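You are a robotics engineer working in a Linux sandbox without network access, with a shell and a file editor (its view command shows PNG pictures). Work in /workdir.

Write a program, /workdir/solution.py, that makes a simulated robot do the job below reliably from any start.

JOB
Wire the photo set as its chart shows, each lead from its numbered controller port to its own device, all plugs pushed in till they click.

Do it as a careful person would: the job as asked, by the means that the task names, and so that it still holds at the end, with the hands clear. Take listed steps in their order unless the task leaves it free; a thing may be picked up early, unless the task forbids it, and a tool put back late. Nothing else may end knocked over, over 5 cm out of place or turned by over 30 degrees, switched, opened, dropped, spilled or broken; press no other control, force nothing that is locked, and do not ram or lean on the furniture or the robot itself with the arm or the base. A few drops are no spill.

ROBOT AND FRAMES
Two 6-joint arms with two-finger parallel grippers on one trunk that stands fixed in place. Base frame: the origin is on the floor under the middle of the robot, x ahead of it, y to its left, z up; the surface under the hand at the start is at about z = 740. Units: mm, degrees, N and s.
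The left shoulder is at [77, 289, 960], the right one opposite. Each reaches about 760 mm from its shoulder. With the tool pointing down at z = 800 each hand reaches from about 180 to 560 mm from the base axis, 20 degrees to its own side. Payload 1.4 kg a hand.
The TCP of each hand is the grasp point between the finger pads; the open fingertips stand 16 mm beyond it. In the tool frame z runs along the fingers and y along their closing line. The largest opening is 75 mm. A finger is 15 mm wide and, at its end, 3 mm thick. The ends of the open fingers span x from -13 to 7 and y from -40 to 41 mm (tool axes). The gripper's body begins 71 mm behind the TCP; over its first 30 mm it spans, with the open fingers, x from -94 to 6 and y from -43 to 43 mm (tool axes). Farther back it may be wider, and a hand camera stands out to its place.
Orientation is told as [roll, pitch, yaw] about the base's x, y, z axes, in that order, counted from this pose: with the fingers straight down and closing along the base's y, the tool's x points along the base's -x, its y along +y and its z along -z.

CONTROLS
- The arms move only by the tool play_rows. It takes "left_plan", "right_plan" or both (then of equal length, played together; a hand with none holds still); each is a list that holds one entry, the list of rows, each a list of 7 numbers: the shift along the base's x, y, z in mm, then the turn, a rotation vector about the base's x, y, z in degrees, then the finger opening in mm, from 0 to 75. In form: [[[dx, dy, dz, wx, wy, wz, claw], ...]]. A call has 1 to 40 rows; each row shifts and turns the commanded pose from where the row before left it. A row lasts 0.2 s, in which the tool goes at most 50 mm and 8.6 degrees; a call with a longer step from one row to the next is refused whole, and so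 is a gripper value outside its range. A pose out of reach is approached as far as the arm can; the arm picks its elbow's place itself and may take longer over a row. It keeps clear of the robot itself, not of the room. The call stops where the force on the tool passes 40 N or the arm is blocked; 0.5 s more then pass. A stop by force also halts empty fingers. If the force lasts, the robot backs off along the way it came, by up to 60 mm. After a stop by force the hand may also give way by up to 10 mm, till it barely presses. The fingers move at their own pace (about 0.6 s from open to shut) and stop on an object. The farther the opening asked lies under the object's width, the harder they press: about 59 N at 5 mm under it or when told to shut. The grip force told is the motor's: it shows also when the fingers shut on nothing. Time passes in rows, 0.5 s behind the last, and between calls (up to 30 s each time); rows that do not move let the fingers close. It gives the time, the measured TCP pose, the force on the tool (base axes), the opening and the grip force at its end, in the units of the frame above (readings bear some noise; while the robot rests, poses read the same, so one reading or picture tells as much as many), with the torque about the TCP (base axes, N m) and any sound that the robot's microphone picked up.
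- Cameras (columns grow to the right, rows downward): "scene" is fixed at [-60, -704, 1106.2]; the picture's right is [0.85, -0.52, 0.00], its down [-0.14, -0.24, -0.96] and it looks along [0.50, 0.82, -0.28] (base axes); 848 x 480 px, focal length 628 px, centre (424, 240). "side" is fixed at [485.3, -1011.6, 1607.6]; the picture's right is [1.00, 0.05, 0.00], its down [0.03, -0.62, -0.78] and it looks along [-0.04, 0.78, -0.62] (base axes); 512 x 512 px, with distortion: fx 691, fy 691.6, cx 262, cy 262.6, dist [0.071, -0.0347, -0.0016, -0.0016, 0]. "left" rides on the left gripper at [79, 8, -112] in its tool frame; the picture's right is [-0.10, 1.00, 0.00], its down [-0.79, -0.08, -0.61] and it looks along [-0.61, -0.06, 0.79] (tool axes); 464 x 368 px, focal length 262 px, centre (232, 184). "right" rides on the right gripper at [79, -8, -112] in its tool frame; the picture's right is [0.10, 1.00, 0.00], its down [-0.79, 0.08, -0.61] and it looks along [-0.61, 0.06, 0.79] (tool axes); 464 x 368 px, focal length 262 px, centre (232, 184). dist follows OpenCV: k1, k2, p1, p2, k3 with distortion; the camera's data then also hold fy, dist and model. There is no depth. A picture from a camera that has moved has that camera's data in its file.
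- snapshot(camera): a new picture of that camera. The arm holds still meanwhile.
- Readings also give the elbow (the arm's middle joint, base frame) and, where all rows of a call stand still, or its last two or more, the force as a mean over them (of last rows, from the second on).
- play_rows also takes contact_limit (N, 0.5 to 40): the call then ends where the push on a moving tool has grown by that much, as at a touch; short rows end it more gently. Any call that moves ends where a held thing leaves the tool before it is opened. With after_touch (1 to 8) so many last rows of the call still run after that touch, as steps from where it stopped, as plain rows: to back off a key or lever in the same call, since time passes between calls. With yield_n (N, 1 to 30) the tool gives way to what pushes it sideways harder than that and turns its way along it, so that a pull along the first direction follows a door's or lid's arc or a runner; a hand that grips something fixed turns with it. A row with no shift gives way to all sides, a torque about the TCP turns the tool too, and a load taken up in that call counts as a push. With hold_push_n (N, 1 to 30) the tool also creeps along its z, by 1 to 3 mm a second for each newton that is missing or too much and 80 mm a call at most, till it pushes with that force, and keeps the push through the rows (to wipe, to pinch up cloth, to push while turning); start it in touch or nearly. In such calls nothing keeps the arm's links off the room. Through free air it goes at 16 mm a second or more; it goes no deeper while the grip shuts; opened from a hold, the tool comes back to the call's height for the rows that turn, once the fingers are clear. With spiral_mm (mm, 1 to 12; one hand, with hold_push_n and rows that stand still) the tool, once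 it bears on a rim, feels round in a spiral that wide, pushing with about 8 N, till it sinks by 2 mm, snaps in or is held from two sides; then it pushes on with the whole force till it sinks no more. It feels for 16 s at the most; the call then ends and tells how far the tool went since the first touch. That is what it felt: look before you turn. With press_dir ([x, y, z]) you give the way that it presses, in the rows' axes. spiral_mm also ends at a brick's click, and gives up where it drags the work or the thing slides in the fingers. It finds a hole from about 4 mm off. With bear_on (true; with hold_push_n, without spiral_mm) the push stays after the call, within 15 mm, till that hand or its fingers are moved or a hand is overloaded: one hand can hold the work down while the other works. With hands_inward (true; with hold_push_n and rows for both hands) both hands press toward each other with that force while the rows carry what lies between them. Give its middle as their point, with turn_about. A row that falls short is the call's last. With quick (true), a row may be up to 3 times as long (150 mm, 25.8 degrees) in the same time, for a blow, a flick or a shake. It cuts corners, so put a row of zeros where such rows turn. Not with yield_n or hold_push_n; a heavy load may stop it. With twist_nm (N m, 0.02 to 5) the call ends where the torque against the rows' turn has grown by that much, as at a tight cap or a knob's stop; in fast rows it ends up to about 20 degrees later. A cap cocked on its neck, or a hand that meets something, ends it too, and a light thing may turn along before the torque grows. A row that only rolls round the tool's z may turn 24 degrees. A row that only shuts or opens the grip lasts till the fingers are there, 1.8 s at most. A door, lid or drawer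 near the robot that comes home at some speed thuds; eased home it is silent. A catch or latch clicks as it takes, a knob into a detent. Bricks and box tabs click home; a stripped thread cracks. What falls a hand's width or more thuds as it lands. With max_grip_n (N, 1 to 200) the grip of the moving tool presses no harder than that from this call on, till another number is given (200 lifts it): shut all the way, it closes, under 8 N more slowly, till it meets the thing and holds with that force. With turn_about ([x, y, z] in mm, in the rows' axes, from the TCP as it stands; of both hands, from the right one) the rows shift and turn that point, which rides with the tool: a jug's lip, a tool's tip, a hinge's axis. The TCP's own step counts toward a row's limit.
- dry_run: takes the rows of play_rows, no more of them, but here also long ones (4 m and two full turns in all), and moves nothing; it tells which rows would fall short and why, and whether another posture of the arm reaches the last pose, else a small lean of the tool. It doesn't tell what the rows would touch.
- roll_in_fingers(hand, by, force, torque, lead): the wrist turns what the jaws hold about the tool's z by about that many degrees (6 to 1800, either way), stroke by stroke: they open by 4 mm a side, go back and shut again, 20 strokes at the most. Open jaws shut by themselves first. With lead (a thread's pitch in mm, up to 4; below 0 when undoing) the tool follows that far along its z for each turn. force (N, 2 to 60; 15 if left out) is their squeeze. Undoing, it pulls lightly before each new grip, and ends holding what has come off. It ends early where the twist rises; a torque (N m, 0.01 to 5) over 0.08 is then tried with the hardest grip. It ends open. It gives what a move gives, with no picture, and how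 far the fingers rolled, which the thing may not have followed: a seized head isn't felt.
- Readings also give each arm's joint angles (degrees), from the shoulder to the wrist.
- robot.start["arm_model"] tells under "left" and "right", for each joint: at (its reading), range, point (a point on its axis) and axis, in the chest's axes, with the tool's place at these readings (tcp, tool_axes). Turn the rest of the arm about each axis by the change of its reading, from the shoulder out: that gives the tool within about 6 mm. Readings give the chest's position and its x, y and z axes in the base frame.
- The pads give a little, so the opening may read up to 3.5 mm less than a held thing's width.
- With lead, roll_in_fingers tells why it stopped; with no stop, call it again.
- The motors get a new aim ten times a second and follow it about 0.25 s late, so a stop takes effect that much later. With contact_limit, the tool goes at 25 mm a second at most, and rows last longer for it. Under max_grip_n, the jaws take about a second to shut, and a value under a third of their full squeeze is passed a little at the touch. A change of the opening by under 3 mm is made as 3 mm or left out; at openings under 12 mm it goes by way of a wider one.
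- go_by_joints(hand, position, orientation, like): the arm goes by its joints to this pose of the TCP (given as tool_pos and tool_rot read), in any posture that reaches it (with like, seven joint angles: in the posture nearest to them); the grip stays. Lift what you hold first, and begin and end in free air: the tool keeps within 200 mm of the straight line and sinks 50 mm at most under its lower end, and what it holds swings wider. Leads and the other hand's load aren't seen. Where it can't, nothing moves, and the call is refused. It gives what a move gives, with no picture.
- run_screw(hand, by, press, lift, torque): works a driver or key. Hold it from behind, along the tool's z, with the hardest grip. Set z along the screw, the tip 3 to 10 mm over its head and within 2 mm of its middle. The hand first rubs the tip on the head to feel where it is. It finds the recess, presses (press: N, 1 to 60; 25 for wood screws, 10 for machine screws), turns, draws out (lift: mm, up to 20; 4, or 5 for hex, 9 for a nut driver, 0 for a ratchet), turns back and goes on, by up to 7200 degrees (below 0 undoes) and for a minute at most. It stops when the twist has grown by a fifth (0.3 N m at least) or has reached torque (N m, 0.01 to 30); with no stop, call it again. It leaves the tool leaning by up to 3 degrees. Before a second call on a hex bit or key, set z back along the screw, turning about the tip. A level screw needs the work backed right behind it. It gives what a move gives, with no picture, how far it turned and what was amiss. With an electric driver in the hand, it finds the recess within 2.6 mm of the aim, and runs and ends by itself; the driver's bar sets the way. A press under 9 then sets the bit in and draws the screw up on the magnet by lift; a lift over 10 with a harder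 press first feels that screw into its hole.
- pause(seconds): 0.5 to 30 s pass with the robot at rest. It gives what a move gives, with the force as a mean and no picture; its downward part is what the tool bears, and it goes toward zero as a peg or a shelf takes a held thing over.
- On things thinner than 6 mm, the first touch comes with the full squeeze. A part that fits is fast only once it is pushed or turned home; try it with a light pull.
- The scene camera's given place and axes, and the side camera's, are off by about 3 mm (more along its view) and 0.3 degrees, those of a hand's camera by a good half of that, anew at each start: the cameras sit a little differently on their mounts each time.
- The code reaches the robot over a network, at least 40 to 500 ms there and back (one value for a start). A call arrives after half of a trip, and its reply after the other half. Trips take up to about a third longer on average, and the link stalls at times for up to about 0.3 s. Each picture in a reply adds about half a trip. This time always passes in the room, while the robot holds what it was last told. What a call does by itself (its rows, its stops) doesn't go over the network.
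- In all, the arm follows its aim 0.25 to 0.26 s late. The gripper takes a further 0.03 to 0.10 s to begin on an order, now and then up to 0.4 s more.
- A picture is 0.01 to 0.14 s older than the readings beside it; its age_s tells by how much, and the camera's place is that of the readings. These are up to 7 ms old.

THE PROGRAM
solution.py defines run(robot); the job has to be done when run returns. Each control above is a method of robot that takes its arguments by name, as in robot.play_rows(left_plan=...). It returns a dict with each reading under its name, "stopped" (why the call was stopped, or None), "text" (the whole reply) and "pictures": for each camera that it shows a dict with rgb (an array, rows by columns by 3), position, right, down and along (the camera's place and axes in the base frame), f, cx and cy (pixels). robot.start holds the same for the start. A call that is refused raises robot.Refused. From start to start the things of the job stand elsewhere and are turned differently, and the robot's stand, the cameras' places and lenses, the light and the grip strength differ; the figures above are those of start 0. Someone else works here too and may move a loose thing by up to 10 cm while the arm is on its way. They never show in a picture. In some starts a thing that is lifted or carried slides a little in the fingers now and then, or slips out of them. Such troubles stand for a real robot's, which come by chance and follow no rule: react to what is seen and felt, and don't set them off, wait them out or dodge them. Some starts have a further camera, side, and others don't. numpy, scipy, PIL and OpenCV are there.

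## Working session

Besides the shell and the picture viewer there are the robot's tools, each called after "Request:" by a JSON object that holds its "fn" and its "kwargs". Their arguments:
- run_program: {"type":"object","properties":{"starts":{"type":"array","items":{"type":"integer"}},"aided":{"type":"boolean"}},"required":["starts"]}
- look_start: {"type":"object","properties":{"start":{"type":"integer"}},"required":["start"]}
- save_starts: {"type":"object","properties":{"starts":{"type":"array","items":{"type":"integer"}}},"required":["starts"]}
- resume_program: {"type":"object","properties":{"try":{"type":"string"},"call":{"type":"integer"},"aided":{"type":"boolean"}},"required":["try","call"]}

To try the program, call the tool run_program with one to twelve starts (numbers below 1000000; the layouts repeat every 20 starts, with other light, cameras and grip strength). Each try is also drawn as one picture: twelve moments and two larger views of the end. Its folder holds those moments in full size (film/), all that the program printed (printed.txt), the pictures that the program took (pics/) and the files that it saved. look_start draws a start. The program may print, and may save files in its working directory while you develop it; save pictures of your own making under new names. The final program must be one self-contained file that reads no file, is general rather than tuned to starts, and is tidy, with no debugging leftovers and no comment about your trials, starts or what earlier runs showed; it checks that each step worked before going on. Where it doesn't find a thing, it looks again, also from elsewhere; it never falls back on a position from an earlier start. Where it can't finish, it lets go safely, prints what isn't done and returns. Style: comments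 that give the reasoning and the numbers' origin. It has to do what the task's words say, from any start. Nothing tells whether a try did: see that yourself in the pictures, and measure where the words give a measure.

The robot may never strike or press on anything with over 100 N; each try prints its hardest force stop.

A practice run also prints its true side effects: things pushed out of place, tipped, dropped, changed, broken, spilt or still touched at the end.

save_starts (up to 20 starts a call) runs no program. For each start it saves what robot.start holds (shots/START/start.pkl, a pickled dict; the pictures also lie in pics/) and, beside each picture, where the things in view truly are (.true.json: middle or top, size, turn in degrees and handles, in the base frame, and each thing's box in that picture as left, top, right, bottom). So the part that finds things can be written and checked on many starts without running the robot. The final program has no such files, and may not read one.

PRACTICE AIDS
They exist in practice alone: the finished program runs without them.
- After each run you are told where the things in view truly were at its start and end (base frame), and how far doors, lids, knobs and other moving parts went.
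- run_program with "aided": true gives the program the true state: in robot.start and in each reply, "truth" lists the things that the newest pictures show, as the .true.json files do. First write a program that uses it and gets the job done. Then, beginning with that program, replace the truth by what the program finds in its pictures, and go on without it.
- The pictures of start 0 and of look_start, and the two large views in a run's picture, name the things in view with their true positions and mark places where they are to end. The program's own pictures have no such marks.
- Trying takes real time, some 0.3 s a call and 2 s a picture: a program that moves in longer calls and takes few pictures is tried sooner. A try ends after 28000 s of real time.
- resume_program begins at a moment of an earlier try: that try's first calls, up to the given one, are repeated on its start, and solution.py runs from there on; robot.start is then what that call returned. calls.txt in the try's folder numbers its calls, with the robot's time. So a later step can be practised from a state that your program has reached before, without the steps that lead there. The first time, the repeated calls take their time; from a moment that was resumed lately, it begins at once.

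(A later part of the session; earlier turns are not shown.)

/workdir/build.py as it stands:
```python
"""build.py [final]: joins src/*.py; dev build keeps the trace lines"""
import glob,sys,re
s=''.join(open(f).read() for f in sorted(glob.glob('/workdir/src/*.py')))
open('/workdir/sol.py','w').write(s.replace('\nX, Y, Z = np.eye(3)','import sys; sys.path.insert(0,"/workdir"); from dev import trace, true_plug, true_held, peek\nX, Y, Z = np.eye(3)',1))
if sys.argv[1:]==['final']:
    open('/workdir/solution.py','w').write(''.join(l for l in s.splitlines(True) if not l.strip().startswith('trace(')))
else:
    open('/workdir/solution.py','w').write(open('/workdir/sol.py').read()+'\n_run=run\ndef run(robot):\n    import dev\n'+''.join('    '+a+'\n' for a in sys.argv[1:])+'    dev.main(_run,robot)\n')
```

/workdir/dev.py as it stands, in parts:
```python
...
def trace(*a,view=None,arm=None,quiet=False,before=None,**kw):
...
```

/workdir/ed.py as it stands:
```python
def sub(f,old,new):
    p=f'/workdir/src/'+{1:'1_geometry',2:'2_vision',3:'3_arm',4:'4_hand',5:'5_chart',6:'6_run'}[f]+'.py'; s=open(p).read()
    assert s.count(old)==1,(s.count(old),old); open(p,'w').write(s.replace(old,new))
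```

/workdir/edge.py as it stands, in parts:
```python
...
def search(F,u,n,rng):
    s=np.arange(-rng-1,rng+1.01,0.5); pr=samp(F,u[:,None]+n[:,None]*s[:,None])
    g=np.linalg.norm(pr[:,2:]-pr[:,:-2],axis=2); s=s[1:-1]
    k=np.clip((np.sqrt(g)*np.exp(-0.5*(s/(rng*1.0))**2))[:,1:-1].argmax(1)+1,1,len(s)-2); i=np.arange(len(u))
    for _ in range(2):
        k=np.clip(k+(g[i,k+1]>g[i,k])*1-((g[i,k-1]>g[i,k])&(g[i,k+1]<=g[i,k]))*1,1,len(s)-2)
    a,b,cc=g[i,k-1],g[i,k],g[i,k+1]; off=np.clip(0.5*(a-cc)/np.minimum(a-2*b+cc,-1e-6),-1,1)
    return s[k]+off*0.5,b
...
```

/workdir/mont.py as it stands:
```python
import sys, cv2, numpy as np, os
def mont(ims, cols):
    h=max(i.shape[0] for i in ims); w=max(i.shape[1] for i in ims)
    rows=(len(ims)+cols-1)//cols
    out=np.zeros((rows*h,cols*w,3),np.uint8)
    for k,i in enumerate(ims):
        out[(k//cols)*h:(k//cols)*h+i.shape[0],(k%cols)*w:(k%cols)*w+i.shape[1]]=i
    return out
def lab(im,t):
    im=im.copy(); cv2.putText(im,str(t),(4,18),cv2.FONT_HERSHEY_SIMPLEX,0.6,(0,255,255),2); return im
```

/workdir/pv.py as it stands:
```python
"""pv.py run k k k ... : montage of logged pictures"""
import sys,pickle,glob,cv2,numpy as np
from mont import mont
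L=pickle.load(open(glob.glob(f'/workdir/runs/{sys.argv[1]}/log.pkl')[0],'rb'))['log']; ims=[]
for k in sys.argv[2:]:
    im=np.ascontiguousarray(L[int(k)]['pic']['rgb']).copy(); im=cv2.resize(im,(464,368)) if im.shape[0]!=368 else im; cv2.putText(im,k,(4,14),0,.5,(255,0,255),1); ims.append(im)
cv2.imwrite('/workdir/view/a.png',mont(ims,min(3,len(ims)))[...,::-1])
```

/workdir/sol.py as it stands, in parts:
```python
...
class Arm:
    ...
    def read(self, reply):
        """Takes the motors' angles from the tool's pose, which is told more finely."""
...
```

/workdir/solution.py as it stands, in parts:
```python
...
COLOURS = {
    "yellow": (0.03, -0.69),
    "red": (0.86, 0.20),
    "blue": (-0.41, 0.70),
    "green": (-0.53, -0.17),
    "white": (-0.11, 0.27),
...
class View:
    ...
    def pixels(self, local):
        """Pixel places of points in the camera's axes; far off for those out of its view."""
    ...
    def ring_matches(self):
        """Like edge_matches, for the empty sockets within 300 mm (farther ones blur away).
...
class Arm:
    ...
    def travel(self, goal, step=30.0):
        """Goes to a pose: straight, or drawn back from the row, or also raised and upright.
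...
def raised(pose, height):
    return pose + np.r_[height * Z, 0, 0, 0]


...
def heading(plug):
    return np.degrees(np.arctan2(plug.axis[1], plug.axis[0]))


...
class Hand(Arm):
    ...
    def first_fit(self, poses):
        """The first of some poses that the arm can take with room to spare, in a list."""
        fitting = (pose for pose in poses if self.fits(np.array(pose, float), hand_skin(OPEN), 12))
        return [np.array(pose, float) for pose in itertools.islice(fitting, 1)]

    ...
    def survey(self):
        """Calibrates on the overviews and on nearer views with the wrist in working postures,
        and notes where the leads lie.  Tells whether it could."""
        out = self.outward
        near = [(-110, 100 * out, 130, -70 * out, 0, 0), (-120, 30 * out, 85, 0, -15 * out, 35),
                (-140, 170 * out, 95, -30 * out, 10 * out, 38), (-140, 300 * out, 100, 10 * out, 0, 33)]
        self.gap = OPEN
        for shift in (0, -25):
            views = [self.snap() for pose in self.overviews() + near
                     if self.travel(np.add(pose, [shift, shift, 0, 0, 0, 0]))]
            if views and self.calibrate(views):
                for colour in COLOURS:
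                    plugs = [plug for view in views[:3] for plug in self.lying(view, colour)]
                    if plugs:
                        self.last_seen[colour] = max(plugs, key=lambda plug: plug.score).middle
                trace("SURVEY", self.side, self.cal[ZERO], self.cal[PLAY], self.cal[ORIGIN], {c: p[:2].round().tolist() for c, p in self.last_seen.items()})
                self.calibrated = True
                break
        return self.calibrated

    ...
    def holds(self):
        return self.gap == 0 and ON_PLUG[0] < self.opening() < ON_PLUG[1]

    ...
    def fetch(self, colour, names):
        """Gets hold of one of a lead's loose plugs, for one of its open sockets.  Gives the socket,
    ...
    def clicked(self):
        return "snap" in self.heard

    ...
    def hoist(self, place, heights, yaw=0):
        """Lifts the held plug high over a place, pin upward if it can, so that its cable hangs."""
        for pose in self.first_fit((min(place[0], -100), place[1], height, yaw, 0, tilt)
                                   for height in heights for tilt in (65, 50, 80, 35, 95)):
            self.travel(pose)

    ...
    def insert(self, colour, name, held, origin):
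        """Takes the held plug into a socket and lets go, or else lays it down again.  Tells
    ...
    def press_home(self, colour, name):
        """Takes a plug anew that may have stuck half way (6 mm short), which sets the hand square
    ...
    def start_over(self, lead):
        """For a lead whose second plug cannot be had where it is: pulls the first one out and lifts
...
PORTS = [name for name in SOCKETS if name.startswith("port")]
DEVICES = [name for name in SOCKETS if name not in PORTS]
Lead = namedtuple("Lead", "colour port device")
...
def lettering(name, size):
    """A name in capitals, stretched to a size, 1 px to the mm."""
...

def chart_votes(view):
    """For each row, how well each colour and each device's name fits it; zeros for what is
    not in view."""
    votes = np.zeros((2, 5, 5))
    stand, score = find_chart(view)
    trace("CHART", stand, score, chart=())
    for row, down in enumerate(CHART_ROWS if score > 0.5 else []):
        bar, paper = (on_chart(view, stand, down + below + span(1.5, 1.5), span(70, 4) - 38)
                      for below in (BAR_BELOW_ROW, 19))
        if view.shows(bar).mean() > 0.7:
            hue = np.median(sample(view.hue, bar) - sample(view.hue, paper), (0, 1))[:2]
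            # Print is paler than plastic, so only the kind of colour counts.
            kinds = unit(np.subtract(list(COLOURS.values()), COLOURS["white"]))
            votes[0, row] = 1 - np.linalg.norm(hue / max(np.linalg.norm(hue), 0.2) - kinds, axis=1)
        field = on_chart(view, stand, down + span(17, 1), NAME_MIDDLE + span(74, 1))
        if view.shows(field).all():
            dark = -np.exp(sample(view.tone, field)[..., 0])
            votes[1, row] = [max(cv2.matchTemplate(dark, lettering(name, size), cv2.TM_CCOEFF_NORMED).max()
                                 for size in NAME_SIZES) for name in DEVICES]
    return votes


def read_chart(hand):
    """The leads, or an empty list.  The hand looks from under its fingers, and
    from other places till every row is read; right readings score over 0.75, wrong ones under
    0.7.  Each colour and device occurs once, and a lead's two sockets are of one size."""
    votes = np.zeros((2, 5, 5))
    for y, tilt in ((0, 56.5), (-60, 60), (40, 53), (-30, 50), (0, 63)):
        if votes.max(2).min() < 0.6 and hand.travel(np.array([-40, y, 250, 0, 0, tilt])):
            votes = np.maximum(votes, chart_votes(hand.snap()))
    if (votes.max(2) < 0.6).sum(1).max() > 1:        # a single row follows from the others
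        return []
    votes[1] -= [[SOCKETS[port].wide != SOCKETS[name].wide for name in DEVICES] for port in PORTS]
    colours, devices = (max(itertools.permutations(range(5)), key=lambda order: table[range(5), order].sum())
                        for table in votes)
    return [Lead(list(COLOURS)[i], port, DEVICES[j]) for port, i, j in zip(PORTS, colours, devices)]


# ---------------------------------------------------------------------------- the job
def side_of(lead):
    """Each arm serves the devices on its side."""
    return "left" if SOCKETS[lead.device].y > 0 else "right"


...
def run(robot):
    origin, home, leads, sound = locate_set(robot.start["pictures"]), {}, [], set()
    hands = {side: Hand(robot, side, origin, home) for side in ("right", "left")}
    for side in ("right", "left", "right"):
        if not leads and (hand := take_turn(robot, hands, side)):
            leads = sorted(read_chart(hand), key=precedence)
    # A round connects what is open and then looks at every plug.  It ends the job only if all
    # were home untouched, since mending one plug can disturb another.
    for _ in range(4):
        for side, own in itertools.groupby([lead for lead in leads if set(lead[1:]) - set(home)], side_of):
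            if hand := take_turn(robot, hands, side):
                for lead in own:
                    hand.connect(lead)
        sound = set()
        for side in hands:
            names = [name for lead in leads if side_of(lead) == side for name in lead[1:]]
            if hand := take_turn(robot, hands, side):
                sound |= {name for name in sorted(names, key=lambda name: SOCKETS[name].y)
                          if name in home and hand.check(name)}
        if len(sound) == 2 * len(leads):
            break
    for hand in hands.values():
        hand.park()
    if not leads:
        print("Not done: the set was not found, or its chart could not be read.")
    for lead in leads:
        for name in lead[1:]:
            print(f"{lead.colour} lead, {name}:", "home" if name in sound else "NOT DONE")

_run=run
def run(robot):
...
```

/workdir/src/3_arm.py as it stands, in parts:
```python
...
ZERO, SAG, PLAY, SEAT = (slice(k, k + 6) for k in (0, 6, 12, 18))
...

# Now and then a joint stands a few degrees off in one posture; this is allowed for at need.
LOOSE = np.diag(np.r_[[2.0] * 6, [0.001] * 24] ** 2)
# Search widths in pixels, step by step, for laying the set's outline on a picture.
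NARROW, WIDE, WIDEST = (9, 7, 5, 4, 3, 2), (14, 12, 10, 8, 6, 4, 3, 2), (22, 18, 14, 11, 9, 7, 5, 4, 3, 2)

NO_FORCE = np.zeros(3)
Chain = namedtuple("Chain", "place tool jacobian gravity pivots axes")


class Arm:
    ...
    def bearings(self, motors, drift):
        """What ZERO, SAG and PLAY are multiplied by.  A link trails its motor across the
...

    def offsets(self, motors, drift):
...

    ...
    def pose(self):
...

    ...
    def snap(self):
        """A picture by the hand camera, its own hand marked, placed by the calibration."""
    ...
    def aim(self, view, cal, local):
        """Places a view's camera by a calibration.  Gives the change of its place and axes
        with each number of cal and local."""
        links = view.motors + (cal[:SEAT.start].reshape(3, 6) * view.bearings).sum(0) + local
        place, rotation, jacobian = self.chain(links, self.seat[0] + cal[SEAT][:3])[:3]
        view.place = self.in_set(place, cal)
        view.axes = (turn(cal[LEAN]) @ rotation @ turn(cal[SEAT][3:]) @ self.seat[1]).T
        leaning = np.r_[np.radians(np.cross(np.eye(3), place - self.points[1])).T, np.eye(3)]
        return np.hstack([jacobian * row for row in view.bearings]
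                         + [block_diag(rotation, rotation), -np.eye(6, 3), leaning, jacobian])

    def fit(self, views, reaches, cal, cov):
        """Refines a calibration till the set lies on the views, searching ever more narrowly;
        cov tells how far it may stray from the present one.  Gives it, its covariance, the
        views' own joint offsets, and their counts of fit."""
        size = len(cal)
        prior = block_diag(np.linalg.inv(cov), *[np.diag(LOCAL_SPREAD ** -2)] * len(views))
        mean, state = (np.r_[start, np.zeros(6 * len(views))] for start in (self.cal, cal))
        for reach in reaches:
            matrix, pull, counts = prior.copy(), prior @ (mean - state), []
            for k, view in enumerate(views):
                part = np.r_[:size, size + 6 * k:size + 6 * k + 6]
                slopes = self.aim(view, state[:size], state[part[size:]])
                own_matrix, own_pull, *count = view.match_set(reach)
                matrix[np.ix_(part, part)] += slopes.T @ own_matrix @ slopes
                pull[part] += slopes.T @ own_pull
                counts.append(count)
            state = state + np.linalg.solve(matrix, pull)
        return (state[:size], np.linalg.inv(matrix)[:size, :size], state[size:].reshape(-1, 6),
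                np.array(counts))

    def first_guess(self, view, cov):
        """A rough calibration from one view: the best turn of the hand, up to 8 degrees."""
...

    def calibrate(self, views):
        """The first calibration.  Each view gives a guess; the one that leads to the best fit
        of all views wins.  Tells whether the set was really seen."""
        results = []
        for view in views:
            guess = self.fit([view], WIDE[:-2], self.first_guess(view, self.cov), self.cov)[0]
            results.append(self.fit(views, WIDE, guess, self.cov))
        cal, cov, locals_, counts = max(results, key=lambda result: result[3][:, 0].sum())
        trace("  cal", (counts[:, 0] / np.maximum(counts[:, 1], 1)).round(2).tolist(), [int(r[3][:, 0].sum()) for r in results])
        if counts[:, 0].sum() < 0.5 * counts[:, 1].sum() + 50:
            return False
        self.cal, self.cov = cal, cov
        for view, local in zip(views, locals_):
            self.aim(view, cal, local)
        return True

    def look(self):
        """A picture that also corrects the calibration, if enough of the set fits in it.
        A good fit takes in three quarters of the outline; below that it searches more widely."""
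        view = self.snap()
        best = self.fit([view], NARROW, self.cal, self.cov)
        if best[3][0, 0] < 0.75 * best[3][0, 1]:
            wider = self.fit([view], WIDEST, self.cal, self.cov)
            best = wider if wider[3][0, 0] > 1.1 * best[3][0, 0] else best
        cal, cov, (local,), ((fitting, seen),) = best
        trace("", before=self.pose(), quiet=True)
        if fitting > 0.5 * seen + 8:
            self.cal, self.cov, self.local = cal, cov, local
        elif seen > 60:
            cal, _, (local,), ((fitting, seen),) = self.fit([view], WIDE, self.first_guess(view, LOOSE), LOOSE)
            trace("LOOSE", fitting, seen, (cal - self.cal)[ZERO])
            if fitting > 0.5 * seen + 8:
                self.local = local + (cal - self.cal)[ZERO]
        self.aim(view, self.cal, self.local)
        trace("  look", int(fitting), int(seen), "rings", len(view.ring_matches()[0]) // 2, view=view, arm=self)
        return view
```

```bash
cd /workdir; cat sh.sh; ./sh.sh 020_start118 0 2000 150 | grep -v "^ *[0-9]* *\(  move\|SWEEP\|  look\)" | awk 'NR>0' | grep -n -i "SNAG\|STOP\|RESULT\|HUNG\|GRIP\|TOUCH\|found" | head -70
```

```text
#!/bin/bash
# sh.sh run_start from to [width]
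awk -F'[/ ]' -v a=$2 -v b=$3 '$2>=a && $2<=b' /workdir/runs/$1/out.txt | tr -s ' ' | sed 's/array//g; s/stopped in row//; s/\[ /[/g; s/ \]/]/g; s/\.0\b//g; s/\.\([] ,]\)/\1/g; s/^[0-9]*\///' | cut -c1-${4:-150}
22:28 found white [([-73, -177], 120, 0.76, ([-73 , -176.7, 6 , 119 , 0])), ([-110, -197], 120, 0.74, ([-110 , -197.7, 6 , 119 , 0])), ([-277, -186], 95,
29:34 GRIP 11 53.1 [-109.3 -196.5 0.7 112.2 -0.2 0.3]
36:46 found white [([-87, -187], 64, 0.77, ([-86.9, -187.8, 6 , 64 , 0])), ([-156, -188], 64, 0.72, ([-154.9, -188.8, 6 , 64 , -2]))]
42:52 GRIP 11 47.6 [-153.4 -190.3 6.2 63.2 -0.3 35]
52:62 TOUCH port 5 0 [-3.9 -3 11.2]
68:79 RESULT white port 5 True
71:82 found white [([-72, -184], -35, 0.73, ([-71.7, -184.9, 6 , -34 , 0]))]
77:88 GRIP 11 52.6 [-74 -183.8 6.7 -34.7 -0 34.7]
87:97 TOUCH timer -5 [-4.3 -3.8 10]
97:108 RESULT white timer True
100:111 found green [([-117, 55], 85, 0.93, ([-116.2, 54 , 6 , 84 , 0])), ([-75, 51], 84, 0.92, ([-74.2, 50 , 6 , 84 , 0]))]
106:117 GRIP 11 48.1 [-73.9 50.2 7.3 84.6 -0.2 43.1]
116:129 TOUCH camera -40 [-3.7 -5.2 8.8]
125:139 RESULT green camera True
128:142 found green [([-120, 36], 75, 0.9, ([-119.6, 36.1, 6 , 74 , 0]))]
134:148 GRIP 11.2 52.8 [-120.4 35.2 5.9 76.1 0.2 35.1]
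144:159 TOUCH port 4 0 [-4.1 -4.4 10.9]
158:174 RESULT green port 4 True
170:189 found yellow [([-75, 157], -128, 0.85, ([-75, 157, 6, -127, 0])), ([-109, 182], -129, 0.83, ([-109, 182, 6, -127, 0]))]
176:195 GRIP 11 52.7 [-105.5 183.2 7.3 -111.6 0.1 40.9]
186:208 TOUCH port 1 -5 [-7.4 -4 10.8]
198:221 RESULT yellow port 1 True
201:224 found yellow [([-46, 136], 11, 0.52, ([-46, 135, 6, 15, 0]))]
204:226 found yellow [([-48, 136], 15, 0.95, ([-46, 135, 6, 15, 0]))]
210:232 GRIP 11 47.5 [-45.8 135.3 8 15 -0.1 40.6]
220:240 TOUCH turntable 0 [-2 -4.8 14.7]
227:248 RESULT yellow turntable True
230:251 found red [([-195, 158], -100, 0.87, ([-195, 157, 6, -99, 0])), ([-153, 151], -100, 0.53, ([-153, 150, 6, -99, 0]))]
236:257 GRIP 11 53.3 [-192.4 158.9 7.2 -99.4 0.1 38.9]
246:270 TOUCH back light 35 [-4.8 -2.6 9.8]
251:276 RESULT red back light True
254:279 found red [([-154, 150], -100, 0.51, ([-153, 150, 6, -99, 0]))]
257:281 found red []
260:283 found red [([-153, 151], -98, 0.43, ([-153, 150, 6, -99, 0]))]
263:285 found red []
266:287 found red []
269:289 found red []
275:295 GRIP 11 52.5 [-152 151.1 7.6 -99.8 0.1 34.9]
279:303 SNAG [-3 -35.4 12.9] [-53.8 71 43.8 3.4 -9.1 33.7]
282:314 SNAG [-34.8 -24.1 80.4] [-116.9 175.2 140.3 -96.7 4.8 50.5]
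284:318 SNAG [-0.9 -27.6 29.9] [-101.7 155.6 136.2 -59.9 4.9 48.8]
286:324 SNAG [-16.2 -42.1 -1.4] [-83.9 82.1 32.6 4.1 6.6 36.9]
289:328 RESULT red port 2 False
292:331 found red [([-88, 96], -57, 0.59, ([-88, 96, 6, -57, 0]))]
298:337 GRIP 11 47.9 [-90.1 97.7 7.5 -57.2 -0.2 34.8]
302:343 SNAG [-6.7 -32.6 12.6] [-50.1 68.2 44.2 2.7 -10.5 34]
305:351 SNAG [5.5 -34.1 76.4] [-104.1 130.8 143.7 -53.1 -0.5 52.4]
307:354 SNAG [1.2 -26.9 25.8] [-103.9 134.6 135.9 -34.8 3 50.1]
311:362 RESULT red port 2 False
314:365 found red [([-92, 64], -63, 0.82, ([-92, 67, 9, -64, -2]))]
320:371 GRIP 10.4 50.2 [-90.6 60.4 9.5 -63.7 -0.7 35.3]
330:381 TOUCH port 2 -15 [2.6 8.8 11.6]
339:389 TOUCH port 2 -15 [2 6.3 11.4]
362:412 STOPPED  11 (left hand): the force on the tool passed its limit at 40 N (the reading [6.1, -5.1, 2.6]
364:413 STOPPED  14 (left hand): the force on the tool passed its limit at 40 N (the reading [-0.4, -1, 1]
366:414 STOPPED  11 (left hand): the arm was blocked; the commanded pose is now the measured [-7.9, 6.7, -3.2]
375:421 TOUCH port 2 -15 [2.1 -5.1 15.1]
384:430 STOPPED  10 (left hand): the force on the tool passed its limit at 40 N (the reading [6.9, -5.9, -0.9]
390:440 RESULT red port 2 False
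395:446 GRIP 11 47.7 [-8 346.1 28.3 0.2 34.9 39.6]
399:456 HUNG [-94.5 401 595.4 -0.2 0.1 78.3]
406:469 TOUCH port 2 -10 [4 -5.9 17.4]
413:477 RESULT red port 2 True
416:480 found red []
419:482 found red [([-151, 330], 89, 0.78, ([-151, 330, 6, 90, 0]))]
425:488 GRIP 11.2 53 [-150.5 331.5 8 73.8 -0 39.8]
435:499 TOUCH back light 35 [-1.3 -3.9 12.5]
440:505 RESULT red back light True
444:509 found blue [([-184, -66], 91, 0.88, ([-184, -67, 6, 91, 0])), ([-226, -67], 92, 0.86, ([-225, -68, 6, 92, 0]))]
450:515 GRIP 11 48.3 [-183.1 -65.6 6.3 91.4 0.4 35.1]
```

```bash
cd /workdir; python pv.py 020_start118 47 53 54 57 60 61
```

```text
(no output)
```

View /workdir/view/a.png

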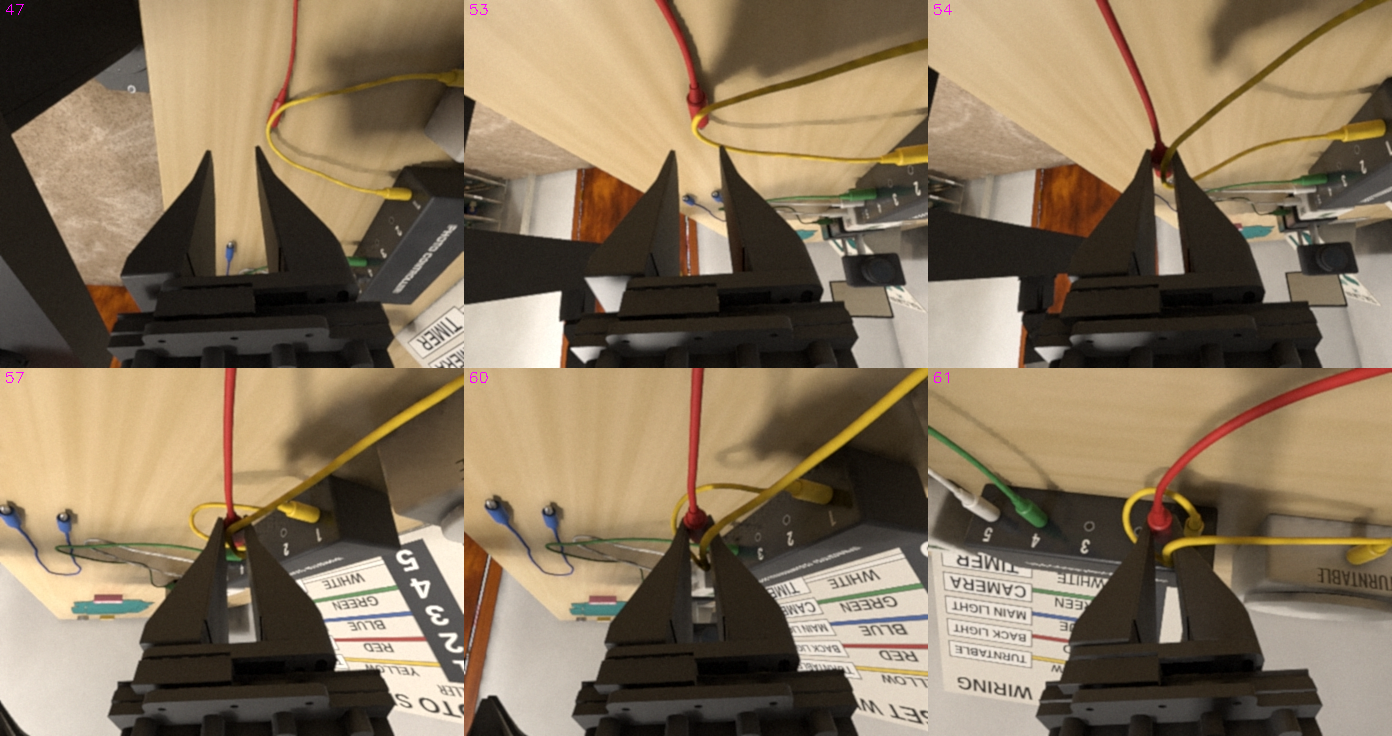

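```bash
cd /workdir; cat > t29.py <<'E'
import glob,re,numpy as np
rows=[]
for f in sorted(glob.glob('runs/020_*/out.txt')+glob.glob('runs/018_*/out.txt')):
    L=open(f).read().splitlines()
    for i,l in enumerate(L):
        if 'TOUCH' in l:
            for j in range(i-1,max(0,i-12),-1):
                if 'travel' in L[j]:
                    m=re.search(r'miss\s*\[([^\]]*)\]',L[j])
                    v=np.array(m.group(1).split(),float)
                    rows.append((np.linalg.norm(v[:3]),f[5:17],l.split('TOUCH')[1][:40],v[:3].round().tolist()))
                    break
d=np.array([r[0] for r in rows]); print(len(d),np.percentile(d,[50,75,90,95,99]))
for r in sorted(rows,reverse=True)[:14]: print(round(r[0],1),*r[1:])
E
python t29.py; cat dev.py | head -90
```

```text
238 [ 2.66645767  3.79900785  5.27224318  6.64228896 17.70462079]
24.8 020_start118  port 2 -15.0 [ 2.6  8.8 11.6] [3.0, 22.0, -11.0]
20.1 020_start118  port 2 -15.0 [ 2.   6.3 11.4] [2.0, 19.0, -6.0]
19.6 018_start109  main light 40.0 [-4.   4.5 14.4] [-2.0, 19.0, 3.0]
14.5 020_start132  port 4 0.0 [-4.  -8.  12.1] [-14.0, 0.0, 4.0]
14.3 018_start109  port 4 0.0 [-2.6 -0.9 15.4] [-8.0, -9.0, -8.0]
12.9 020_start118  port 2 -15.0 [ 2.1 -5.1 15.1] [-5.0, 11.0, 4.0]
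11.1 020_start124  camera -40.0 [-4.4 -5.5 11.3] [-8.0, -7.0, -2.0]
10.4 018_start103  port 3 0.0 [-1.4 -6.3 12.8] [0.0, -10.0, -1.0]
10.3 020_start117  main light 40.0 [-3.  -2.5 13.8] [-3.0, 9.0, 4.0]
9.2 018_start111  port 1 0.0 [ 0.7 -2.6 15.5] [-3.0, 1.0, -9.0]
7.6 018_start109  main light 40.0 [-4.7  0.1 12.8] [-0.0, 7.0, 4.0]
7.3 020_start130  camera -40.0 [-5.5 -4.7 10.3] [-5.0, -5.0, -2.0]
6.5 018_start113  port 5 0.0 [-4.5 -4.6 10.6] [-5.0, -4.0, -2.0]
6.4 020_start117  turntable 0.0 [-5.2 -2.7 10.6] [-4.0, 2.0, -4.0]
import numpy as np, pickle, sys, time
np.set_printoptions(precision=1,suppress=True,linewidth=220)
OUT=None; ROB=None; LOG=[]
BEFORE=None
def trace(*a,view=None,arm=None,quiet=False,before=None,**kw):
    global OUT,BEFORE
    if OUT is None: OUT=open('out.txt','w') if ROB else sys.stdout
    pre=f'{ROB.t:.0f}/{ROB.n}' if ROB else ''
    if before is not None: BEFORE=before
    if view is not None and ROB:
        LOG[-1].update(place=view.place.copy(),axes=view.axes.copy(),cal=arm.cal.copy(),frame=arm.frame(),gap=arm.opening(),bearings=view.bearings,local=arm.local); pre+=f' #{len(LOG)-1}'
    if view is not None and not quiet: a+=('shift',arm.pose()-BEFORE)
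    if ROB and LOG: LOG[-1].update({k:[tuple(x) if isinstance(x,tuple) else x for x in v] for k,v in kw.items()})
    if not quiet: print(pre,*[round(float(x),2) if isinstance(x,(float,np.floating)) else x for x in a],file=OUT,flush=True)
class Wrap:
    def __init__(s,r): s.r=r; s.start=r.start; s.Refused=r.Refused; s.t=0; s.n=0; s.truth=r.start.get('truth'); s.last={}
    def __getattr__(s,name):
        def f(**kw):
            r=getattr(s.r,name)(**kw); s.n+=1; s.t=r.get('t',s.t)
            if name=='snapshot':
                s.truth=r.get('truth'); c=kw['camera']; LOG.append(dict(cam=c,pic=r['pictures'][c],truth=s.truth,read=s.last,n=s.n))
            else: s.last={k:v for k,v in r.items() if k not in('pictures','truth','text')}
            return r
        return f
def true_plug(colour,origin,near):
    """truth in the set frame: body middle, heading, tilt"""
    if not ROB or not ROB.truth: return None
    o=np.array([540 if origin[0]>515 else 490,min((-130,-80,-30,20,70),key=lambda v:abs(v-origin[1])),740]); out=[]
    for t in ROB.truth:
        if t['name']==colour+' plug':
            a=np.radians(t['yaw']+90); d=np.array([np.cos(a),np.sin(a),0]); c=np.array(t['centre'])-o-d*(2 if t['size'][2]>48 else 0); out.append(np.r_[c,(t['yaw']+270)%360-180,t['tilt']-90])
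    return min(out,key=lambda v:np.linalg.norm(v[:3]-near)) if out else None
def main(run,robot):
    global ROB
    ROB=Wrap(robot); t0=time.time()
    try: run(ROB)
    finally:
        trace('END real',round(time.time()-t0),'cpu',round(time.process_time())); pickle.dump(dict(start=robot.start,log=LOG),open('log.pkl','wb'))
def true_held(colour,arm):
    """true middle in tool axes from GRIP, true yaw-hand yaw, true pitch"""
    p,R=arm.frame(); t=true_plug(colour,arm.cal[24:27],p)
    return None if t is None else np.r_[R.T@(t[:3]-p),t[3]-arm.pose()[3],t[4],arm.pose()[5]]
PEEK=False
def peek(arm,name):
    """true (out, y, z, yaw, pitch) of the plug at a socket"""
    if not (ROB and ROB.truth and PEEK): return ''
    import sol
    r=arm.listen(ROB.snapshot(camera=arm.side))
    if r.get('heard'): trace('HEARD in snapshot',r['heard'])
    m=sol.mouth(name); c=[t for t in (true_plug(k,arm.cal[24:27],m) for k in sol.COLOURS) if t is not None]
    if not c: return ''
    t=min(c,key=lambda t:np.linalg.norm(t[:3]-m+[15,0,0])); return np.r_[-13-t[0],t[1:3]-m[1:],(t[3]+90)%180-90,t[4]]
def revive(robot,G,run,call,side,home):
    """a Hand as it was at a call of an earlier run"""
    d=pickle.load(open(f'/workdir/runs/{run}/log.pkl','rb')); now=robot.start; robot.start=d['start']
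    e=[e for e in d['log'] if e['cam']==side and 'cal' in e and e['n']<=call][-1]
    h=G['Hand'](robot,side,e['cal'][24:27],home); h.cal=e['cal'].copy(); h.cov=h.cov*0.05; h.calibrated=True; h.gap=24
    h.read(now); h.command=h.motors; return h
```

```bash
cd /workdir; python summ.py runs/020*/out.txt | cut -c1-220 | head -70
```

```text
runs/020_start117/out.txt 
R: f2 c G10.6T~7p12 =w-p5:T@51 | f1 c G10.6T~7p20 =w-tr:T@81 | f2 c G10.6T~7p16 =g-ca:T@115 | f1 c G10.6T~1p20 =g-p4:T@144 |
L: f2 c G10.6T~1p^^^p^^^p^^^p^^^p^^^p^^^p^^^p =y-p1:F@224 | f2 c G10.6T~1p23 =y-p1:T@254 | f1 c G10.6T~5p16 =y-te:T@281 | f2 c G10.6T~1p16 =r-bt:T@309 | f1 c G10.6T~6p20 =r-p2:T@343 | f2 c G10.6T~1p16 =b-p3:T@371 | f1 c 
runs/020_start118/out.txt 
R: f3 c RL@30 G11.0 f2 c G11.0T~9p23 =w-p5:T@79 | f1 c G11.0T~5p16 =w-tr:T@108 | f2 c G11.0T~5p12 =g-ca:T@139 | f1 c G11.2T~9p16 =g-p4:T@174 | Ft
L: f2 c^5 G11.0T~2p~2p~2p12 =y-p1:T@221 | f1 f1 c^5 G11.0T~2p16 =y-te:T@248 | f2 c G11.0T~1p12 =r-bt:T@276 | f1 f0 f1 f0 f0 f0 c G11.0 Ft Ft Ft Ft =r-p2:F@328 | f1 c G11.0 Ft Ft Ft =r-p2:F@362 | f1 c G10.4T~1T~2p~2p~11pp
runs/020_start120/out.txt 
R: f2 c G10.9T~2p~5p20 =w-p5:T@59 | f1 c G10.3T~9p20 =w-tr:T@94 | f2 c G10.9T~7p20 =g-ca:T@131 | f1 c G11.1T~6p~3p20 =g-p4:T@172 |
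L: f2 c G10.5T~1p23 =y-p1:T@216 | f1 c G10.5T~1p23 =y-te:T@241 | f2 c G10.9T~1p12 =r-bt:T@269 | f1 c G10.8T~2p16 =r-p2:T@297 | f2 c G10.9T~3p20 =b-mt:T@331 | f1 c G10.9T~2p~2p~2p16 =b-p3:T@367 | (1.5,0.75) (1.0,0.88) (9.
runs/020_start121/out.txt 
R: f2 c G10.2T~6p12 =w-p5:T@56 | f1 c G10.2T~7p16 =w-tr:T@86 | f2 c G10.5T~5p12 =g-ca:T@116 | f1 c G10.8T~5p16 =g-p4:T@147 |
L: f2 c G10.5T~1p^^^p^^^p23 =y-p1:T@197 | f1 c^5 G10.5T~2p16 =y-te:T@224 | f2 c G10.5T~1p^^p12 =r-bt:T@253 | f1 c G10.5T~1p20 =r-p2:T@281 | f2 c G10.5T~1p16 =b-mt:T@311 | f1 c G10.5T~5p^^^p20 =b-p3:T@347 | (-0.5,0.87) (-
runs/020_start122/out.txt 
R: f2 c G11.0T~7p16 =w-p5:T@59 | f1 c G10.6T~7p23 =w-tr:T@93 | f2 c G10.4T~6p20 =g-ca:T@127 | f1 c G10.9T~5p20 =g-p4:T@160 |
L: f2 c^5 G10.6T~1p^^^p^^^p26 =y-p1:T@210 | f1 c G11.0T~3p26 =y-te:T@241 | f2 c G10.6T~1p20 =r-bt:T@270 | f1 c G10.6T~1p^^^p23 =r-p2:T@303 | f2 c G11.0T~2p12 =b-mt:T@332 | f1 c G10.7T~1p16 =b-p3:T@359 | (-1.0,0.84) (1.0,
runs/020_start124/out.txt 
R: f2 c G10.7T~2p~8T~2p~4p16 =w-p5:T@75 | f1 c^5 G10.7T~5p16 =w-tr:T@103 | f2 c G10.5T~7p23 =g-ca:T@140 | f1 c G10.5T~1p16 =g-p4:T@170 |
L: f2 c G10.3T~1p16 =y-p1:T@212 | f1 c^5 G10.5T~3p23 =y-te:T@241 | f2 c G10.5T~3p^^p28 =r-bt:T@277 | f1 c G10.5T~2p12 =r-p2:T@304 | f2 c G10.5T~1p^^^p23 =b-mt:T@338 | f1 c G10.5T~2p~2p16 =b-p3:T@369 | (-1.0,0.89) (1.0,0.
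runs/020_start127/out.txt 
R: f2 c G11.0T~2p~2p~2p~5T~2p~2p~2p~3p12 =w-p5:T@81 | f1 c G11.0T~5p20 =w-tr:T@111 | f2 c G11.0T~9p16 =g-ca:T@147 | f1 c G11.0T~1p12 =g-p4:T@173 |
L: f2 c^5 G11.0T~2p12 =y-p1:T@216 | f1 c^5 G11.0T~3p20 =y-te:T@244 | f2 c G11.0T~1p16 =r-bt:T@271 | f1 c G11.0T~1p12 =r-p2:T@297 | f2 c G11.3T~3p16 =b-mt:T@328 | f1 c G11.0T~2p~2p~2p16 =b-p3:T@362 | (-1.5,0.83) (0.5,0.89
runs/020_start128/out.txt 
R: f2 c G10.2T~2p~2p~2p20 =w-p5:T@61 | f1 c G10.8T~7p12 =w-tr:T@89 | f2 c G10.5T~7p16 =g-ca:T@124 | f1 c G10.5T~2p~2p~2p12 =g-p4:T@158 |
L: f2 c G10.5T~2p16 =y-p1:T@201 | f1 c^5 G10.8T~4p16 =y-te:T@229 | f2 c G11.1T~1p12 =r-bt:T@257 | f1 c G11.1T~2p16 =r-p2:T@286 | f2 c G10.8T~1p16 =b-mt:T@315 | f1 c G10.5T~2p~2p~2p16 =b-p3:T@349 | (2.0,0.9) (1.0,0.88) (1
runs/020_start130/out.txt 
R: f2 c G10.7T~7p12 =w-p5:T@57 | f1 c G11.1T~7p16 =w-tr:T@88 | f2 c G11.1T~7p16 =g-ca:T@122 | f1 c G11.1T~7p16 =g-p4:T@155 |
L: f2 c G10.4T~1p20 =y-p1:T@199 | f1 c^5 G10.7T~2p16 =y-te:T@225 | f2 c G11.1T~1p20 =r-bt:T@256 | f1 c G10.7T~2p16 =r-p2:T@285 | f2 c G11.1T~3p16 =b-mt:T@315 | f1 c G10.4T~4p~3p12 =b-p3:T@349 | (-1.0,0.76) (0.5,0.93) (2.
runs/020_start131/out.txt 
R: f3 c G10.4T~7p20 =w-p5:T@60 | f1 c G10.4T~5p16 =w-tr:T@89 | f2 c G10.4T~7p12 =g-ca:T@121 | f1 c G10.4T~1p16 =g-p4:T@148 | Ft
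L: f2 c G11.1T~1p16 =y-p1:T@187 | f1 c^5 G10.7T~1p12 =y-te:T@211 | f2 c G11.1T~1p20 =r-bt:T@241 | f1 c G10.7T~1p20 =r-p2:T@270 | f2 c G10.4T~2p12 =b-mt:T@299 | f1 c G10.7T~1p20 =b-p3:T@327 | (-0.5,0.87) (0.5,0.9) (1.0,0.
runs/020_start132/out.txt 
R: f2 c G10.7T~1p16 =w-p5:T@53 | f1 c G10.4T~6p16 =w-tr:T@84 | f2 c G10.1T~9p12 =g-ca:T@119 | f2 c RL@124 G10.7 f2 c!^-15 G10.7T~2p~2p~2ppT~4p~3p16 =g-p4:T@191 |
L: f2 c G10.7T~2p20 =y-p1:T@235 | f1 c^5 G10.4T~1p16 =y-te:T@259 | f2 c G11.1T~1p12 =r-bt:T@285 | f1 c G10.4T~1p20 =r-p2:T@313 | f2 c G10.8T~1p12 =b-mt:T@341 | f1 c G11.1T~1p12 =b-p3:T@367 | (-1.0,0.89) (1.5,0.94) (1.5,0
runs/020_start135/out.txt 
R: f2 c G10.6T~7p16 =w-p5:T@56 | f1 c G10.6T~7p16 =w-tr:T@88 | f2 c G11.0T~7p12 =g-ca:T@121 | f1 c G11.0T~1p12 =g-p4:T@147 |
L: f2 c G11.0T~2p16 =y-p1:T@190 | f1 c G10.8T~4p20 =y-te:T@218 | f2 c G11.0T~1p16 =r-bt:T@247 | f1 c G11.0T~2p16 =r-p2:T@276 | f2 LOOSE@282  c G11.0T~1p12 =b-mt:T@304 | f1 c G11.0T~1p16 =b-p3:T@331 | (-0.5,0.86) (-0.0,0.
```

```bash
cd /workdir; cat > /tmp/e1.py <<'E'
from ed import sub
sub(4,'''        self.calibrated, self.table, self.last_seen = False, None, {}
''','''        self.calibrated, self.table, self.last_seen = False, None, {}
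        self.setbacks = 0                # with the plug that is being worked on
''')
sub(4,'''            if not (self.clicked() or (inside and self.holds())):
                return False
        return True
''','''            if not (self.clicked() or (inside and self.holds())):
                return False
            if self.reply["stopped"]:            # something else bars the way: do not force it
                break
        return True
''')
sub(4,'''        self.travel(raised(origin, 55))
        self.hoist(origin''','''        self.setbacks += 1                       # counts twice, since a hooked cable may stay
        self.travel(raised(origin, 55))
        self.hoist(origin''')
sub(4,'''        """Plugs a lead into those of its sockets that are still open."""
        failures = 0
        for _ in range(7):
            names = [name for name in (lead.device, lead.port) if name not in self.home]
            if not names:
                return
            taken = self.fetch(lead.colour, names) if failures < 3 or len(names) == 2 else None
            if taken is None and len(names) == 1:
                taken, failures = self.start_over(lead), 0
            if taken is None:
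                return
            name = taken[0]
            if self.insert(lead.colour, *taken) and (self.clicked() or self.press_home(lead.colour, name)):
                self.home[name] = lead.colour
            failures = 0 if name in self.home else failures + 1
''','''        """Plugs a lead into those of its sockets that are still open.  After three setbacks
        with its second plug, the lead is begun anew."""
        colour, self.setbacks = lead.colour, 0
        for _ in range(7):
            names = [name for name in (lead.device, lead.port) if name not in self.home]
            if not names:
                return
            taken = self.fetch(colour, names) if self.setbacks < 3 or len(names) == 2 else None
            if taken is None and len(names) == 1:
                taken, self.setbacks = self.start_over(lead), 0
            if taken is None:
                return
            name = taken[0]
            if self.insert(colour, *taken) and (self.clicked() or self.press_home(colour, name)):
                self.home[name] = colour
            self.setbacks = 0 if name in self.home else self.setbacks + 1
''')
E
PYTHONPATH=/workdir python /tmp/e1.py; python build.py final; awk 'length>100{print FILENAME":"FNR": "$0}' solution.py; wc solution.py; python -m pyflakes solution.py 2>&1 | head
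```

```text
solution.py:531: NARROW, WIDE, WIDEST = (9, 7, 5, 4, 3, 2), (14, 12, 10, 8, 6, 4, 3, 2), (22, 18, 14, 11, 9, 7, 5, 4, 3, 2)
solution.py:607:         return (self.cal[:SEAT.start].reshape(3, 6) * self.bearings(motors, drift)).sum(0) + self.local
solution.py:895:             cal, _, (local,), ((fitting, seen),) = self.fit([view], WIDE, self.first_guess(view, LOOSE), LOOSE)
solution.py:984:         return sum((self.first_fit((-225, self.outward * y, 195, 0, 0, tilt) for tilt in (3, 12, 20))
solution.py:1001:                 (-140, 170 * out, 95, -30 * out, 10 * out, 38), (-140, 300 * out, 100, 10 * out, 0, 33)]
solution.py:1141:             slack = all(np.linalg.norm(goal.middle - anchor) <= max(220, np.linalg.norm(plug.middle - anchor))
solution.py:1147:                 options.append((cover + (np.hypot(dx, dy) + abs(heading(goal))) / 1000, angle, goal))
solution.py:1538:             votes[1, row] = [max(cv2.matchTemplate(dark, lettering(name, size), cv2.TM_CCOEFF_NORMED).max()
solution.py:1554:     colours, devices = (max(itertools.permutations(range(5)), key=lambda order: table[range(5), order].sum())
solution.py:1595:         for side, own in itertools.groupby([lead for lead in leads if set(lead[1:]) - set(home)], side_of):
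 1613 11043 84612 solution.py
python3.13: No module named pyflakes
```

```bash
cd /workdir; cat > /tmp/e2.py <<'E'
from ed import sub
sub(3,'''# Now and then a joint stands a few degrees off in one posture; this is allowed for at need.
LOOSE = np.diag(np.r_[[2.0] * 6, [0.001] * 24] ** 2)
# Search widths in pixels, step by step, for laying the set's outline on a picture.
NARROW, WIDE, WIDEST = (9, 7, 5, 4, 3, 2), (14, 12, 10, 8, 6, 4, 3, 2), (22, 18, 14, 11, 9, 7, 5, 4, 3, 2)

NO_FORCE = np.zeros(3)
Chain = namedtuple("Chain", "place tool jacobian gravity pivots axes")
''','''# For a picture that the calibration does not explain: only the joints' zeros may stray, by
# the few degrees that the hand can lie off its readings.
LOOSE = np.diag(np.r_[[2.0] * 6, [0.001] * 24] ** 2)
# Search widths in pixels, step by step, for laying the set's outline on a picture.  A degree
# of error shifts it by 4.6 pixels.
NARROW = (9, 7, 5, 4, 3, 2)
WIDE = (14, 12, 10, 8, 6, 4, 3, 2)
WIDEST = (22, 18, 14, 11) + NARROW

NO_FORCE = np.zeros(3)
Chain = namedtuple("Chain", "place tool jacobian gravity pivots axes")
# A calibration fitted to views: also each view's own joint offsets, and how many outline
# points fit of those that are in view.
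Fit = namedtuple("Fit", "cal cov offsets fitting seen")


def joint_errors(cal, bearings):
    return (np.array([cal[ZERO], cal[SAG], cal[PLAY]]) * bearings).sum(0)
''')
sub(3,'''        return (self.cal[:SEAT.start].reshape(3, 6) * self.bearings(motors, drift)).sum(0) + self.local
''','''        return joint_errors(self.cal, self.bearings(motors, drift)) + self.local
''')
sub(3,'''        links = view.motors + (cal[:SEAT.start].reshape(3, 6) * view.bearings).sum(0) + local
''','''        links = view.motors + joint_errors(cal, view.bearings) + local
''')
sub(3,'''        cov tells how far it may stray from the present one.  Gives it, its covariance, the
        views' own joint offsets, and their counts of fit."""''','''        cov tells how far it may stray from the present one."""''')
sub(3,'''        return (state[:size], np.linalg.inv(matrix)[:size, :size], state[size:].reshape(-1, 6),
                np.array(counts))
''','''        return Fit(state[:size], np.linalg.inv(matrix)[:size, :size], state[size:].reshape(-1, 6),
                   *np.sum(counts, 0))
''')
s=open('/workdir/src/3_arm.py').read()
a=s.index('    def calibrate(self, views):')
s=s[:a]+'''    def calibrate(self, views):
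        """The first calibration.  Each view gives a guess; the one that leads to the best fit
        of all views wins.  Tells whether the set was really seen: half its outline has to fit."""
        guesses = [self.fit([view], WIDE[:-2], self.first_guess(view, self.cov), self.cov).cal
                   for view in views]
        best = max((self.fit(views, WIDE, guess, self.cov) for guess in guesses),
                   key=lambda fit: fit.fitting)
        trace("  cal", int(best.fitting), int(best.seen))
        if best.fitting < 0.5 * best.seen + 50:
            return False
        self.cal, self.cov = best.cal, best.cov
        for view, local in zip(views, best.offsets):
            self.aim(view, self.cal, local)
        return True

    def look(self):
        """A picture that also corrects the calibration, if half of the set's outline fits in it.
        A good fit takes in three quarters; below that it searches more widely."""
        view = self.snap()
        best = self.fit([view], NARROW, self.cal, self.cov)
        if best.fitting < 0.75 * best.seen:
            wider = self.fit([view], WIDEST, self.cal, self.cov)
            best = wider if wider.fitting > 1.1 * best.fitting else best
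        trace("", before=self.pose(), quiet=True)
        if best.fitting > 0.5 * best.seen + 8:
            self.cal, self.cov, self.local = best.cal, best.cov, best.offsets[0]
        elif best.seen > 60:                     # enough to search afresh, for this posture only
            best = self.fit([view], WIDE, self.first_guess(view, LOOSE), LOOSE)
            trace("LOOSE", best.fitting, best.seen, (best.cal - self.cal)[ZERO])
            if best.fitting > 0.5 * best.seen + 8:
                self.local = best.offsets[0] + (best.cal - self.cal)[ZERO]
        self.aim(view, self.cal, self.local)
        trace("  look", int(best.fitting), int(best.seen), "rings", len(view.ring_matches()[0]) // 2, view=view, arm=self)
        return view


'''
open('/workdir/src/3_arm.py','w').write(s)
sub(4,'''        return sum((self.first_fit((-225, self.outward * y, 195, 0, 0, tilt) for tilt in (3, 12, 20))
                    for y in (330, 160, -10)), [])
''','''        return [pose for y in (330, 160, -10) for pose in self.first_fit(
            (-225, self.outward * y, 195, 0, 0, tilt) for tilt in (3, 12, 20))]
''')
sub(4,'''        near = [(-110, 100 * out, 130, -70 * out, 0, 0), (-120, 30 * out, 85, 0, -15 * out, 35),
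                (-140, 170 * out, 95, -30 * out, 10 * out, 38), (-140, 300 * out, 100, 10 * out, 0, 33)]
''','''        near = [(-110, 100 * out, 130, -70 * out, 0, 0),
                (-120, 30 * out, 85, 0, -15 * out, 35),
                (-140, 170 * out, 95, -30 * out, 10 * out, 38),
                (-140, 300 * out, 100, 10 * out, 0, 33)]
''')
sub(4,'''            slack = all(np.linalg.norm(goal.middle - anchor) <= max(220, np.linalg.norm(plug.middle - anchor))
                        for anchor in anchors)
''','''            slack = all(np.linalg.norm(goal.middle - anchor)
                        <= max(220, np.linalg.norm(plug.middle - anchor)) for anchor in anchors)
''')
sub(4,'''                options.append((cover + (np.hypot(dx, dy) + abs(heading(goal))) / 1000, angle, goal))
''','''                cost = cover + (np.hypot(dx, dy) + abs(heading(goal))) / 1000
                options.append((cost, angle, goal))
''')
sub(5,'''            votes[1, row] = [max(cv2.matchTemplate(dark, lettering(name, size), cv2.TM_CCOEFF_NORMED).max()
                                 for size in NAME_SIZES) for name in DEVICES]
''','''            votes[1, row] = [name_score(dark, name) for name in DEVICES]
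''')
sub(5,'''def chart_votes(view):''','''def name_score(darkness, name):
    """How well a name fits a straightened picture of a frame, up to 1."""
    return max(cv2.matchTemplate(darkness, lettering(name, size), cv2.TM_CCOEFF_NORMED).max()
               for size in NAME_SIZES)


def best_order(votes):
    """For each row a column of its own, so that their votes add up to the most."""
    return max(itertools.permutations(range(5)), key=lambda order: votes[range(5), order].sum())


def chart_votes(view):''')
sub(5,'''    colours, devices = (max(itertools.permutations(range(5)), key=lambda order: table[range(5), order].sum())
                        for table in votes)
    return [Lead(list(COLOURS)[i], port, DEVICES[j]) for port, i, j in zip(PORTS, colours, devices)]
''','''    return [Lead(list(COLOURS)[i], port, DEVICES[j])
            for port, i, j in zip(PORTS, best_order(votes[0]), best_order(votes[1]))]
''')
sub(5,'''    """The leads, or an empty list.  The hand looks from under its fingers, and
    from other places till every row is read; right readings score over 0.75, wrong ones under
    0.7.  Each colour and device occurs once, and a lead's two sockets are of one size."""''',
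'''    """The leads, or an empty list.  The hand looks at the chart from up to five places, till
    every row has a colour and a name that fit by over 0.6 (well seen, they fit by over 0.75).
    Each colour and device occurs once, and a lead's two sockets are of one size."""''')
sub(6,'''        for side, own in itertools.groupby([lead for lead in leads if set(lead[1:]) - set(home)], side_of):
''','''        unfinished = [lead for lead in leads if lead.port not in home or lead.device not in home]
        for side, own in itertools.groupby(unfinished, side_of):
''')
sub(6,'''            names = [name for lead in leads if side_of(lead) == side for name in lead[1:]]
''','''            names = [name for lead in leads if side_of(lead) == side
                     for name in (lead.port, lead.device)]
''')
sub(6,'''    for lead in leads:
        for name in lead[1:]:
            print(f"{lead.colour} lead, {name}:", "home" if name in sound else "NOT DONE")''','''    for lead in leads:
        missing = " and ".join(name for name in (lead.port, lead.device) if name not in sound)
        print(f"{lead.port} to {lead.device}, {lead.colour}:",
              f"NOT DONE at {missing}" if missing else "done")''')
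sub(6,'''def run(robot):
    origin''','''def run(robot):
    """Reads the chart, connects its leads, checks them, and leaves the hands clear."""
    origin''')
E
PYTHONPATH=/workdir python /tmp/e2.py; python build.py final; awk 'length>100{print FILENAME":"FNR": "$0}' solution.py; wc solution.py; python -c "import solution"; tail -c 300 src/3_arm.py | cat -A | tail -5; grep -n "^# ------" solution.py; grep -n -B3 "^# ------" solution.py | head -50
```

```text
 1637 11159 85466 solution.py
        self.aim(view, self.cal, self.local)$
        trace("  look", int(best.fitting), int(best.seen), "rings", len(view.ring_matches()[0]) // 2, view=view, arm=self)$
        return view$
$
$
54:# ---------------------------------------------------------------------------- the set
163:# --------------------------------------------------------------------------- the hand
226:# ----------------------------------------------------------------------------- vision
507:# ---------------------------------------------------------------------------- the arms
910:# -------------------------------------------------------------------- handling the plugs
1464:# --------------------------------------------------------------------------- the chart
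1579:# ---------------------------------------------------------------------------- the job
51-    return (angle + 180) % 360 - 180
52-
53-
54:# ---------------------------------------------------------------------------- the set
--
160-    return rows[:, :3], rows[:, 3:6], rows[:, 6:9], rows[:, 9] > 0
161-
162-
163:# --------------------------------------------------------------------------- the hand
--
223-    return min([distance_to(points, body).min() for body in near] + [100.0])
224-
225-
226:# ----------------------------------------------------------------------------- vision
--
504-    return places[votes.argmax()]
505-
506-
507:# ---------------------------------------------------------------------------- the arms
--
907-        return view
908-
909-
910:# -------------------------------------------------------------------- handling the plugs
--
1461-        return True
1462-
1463-
1464:# --------------------------------------------------------------------------- the chart
--
1576-            for port, i, j in zip(PORTS, best_order(votes[0]), best_order(votes[1]))]
1577-
1578-
1579:# ---------------------------------------------------------------------------- the job
```

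```bash
cd /workdir; python build.py; mkdir -p old/src_021; cp src/* old/src_021/
```

```text
(no output)
```

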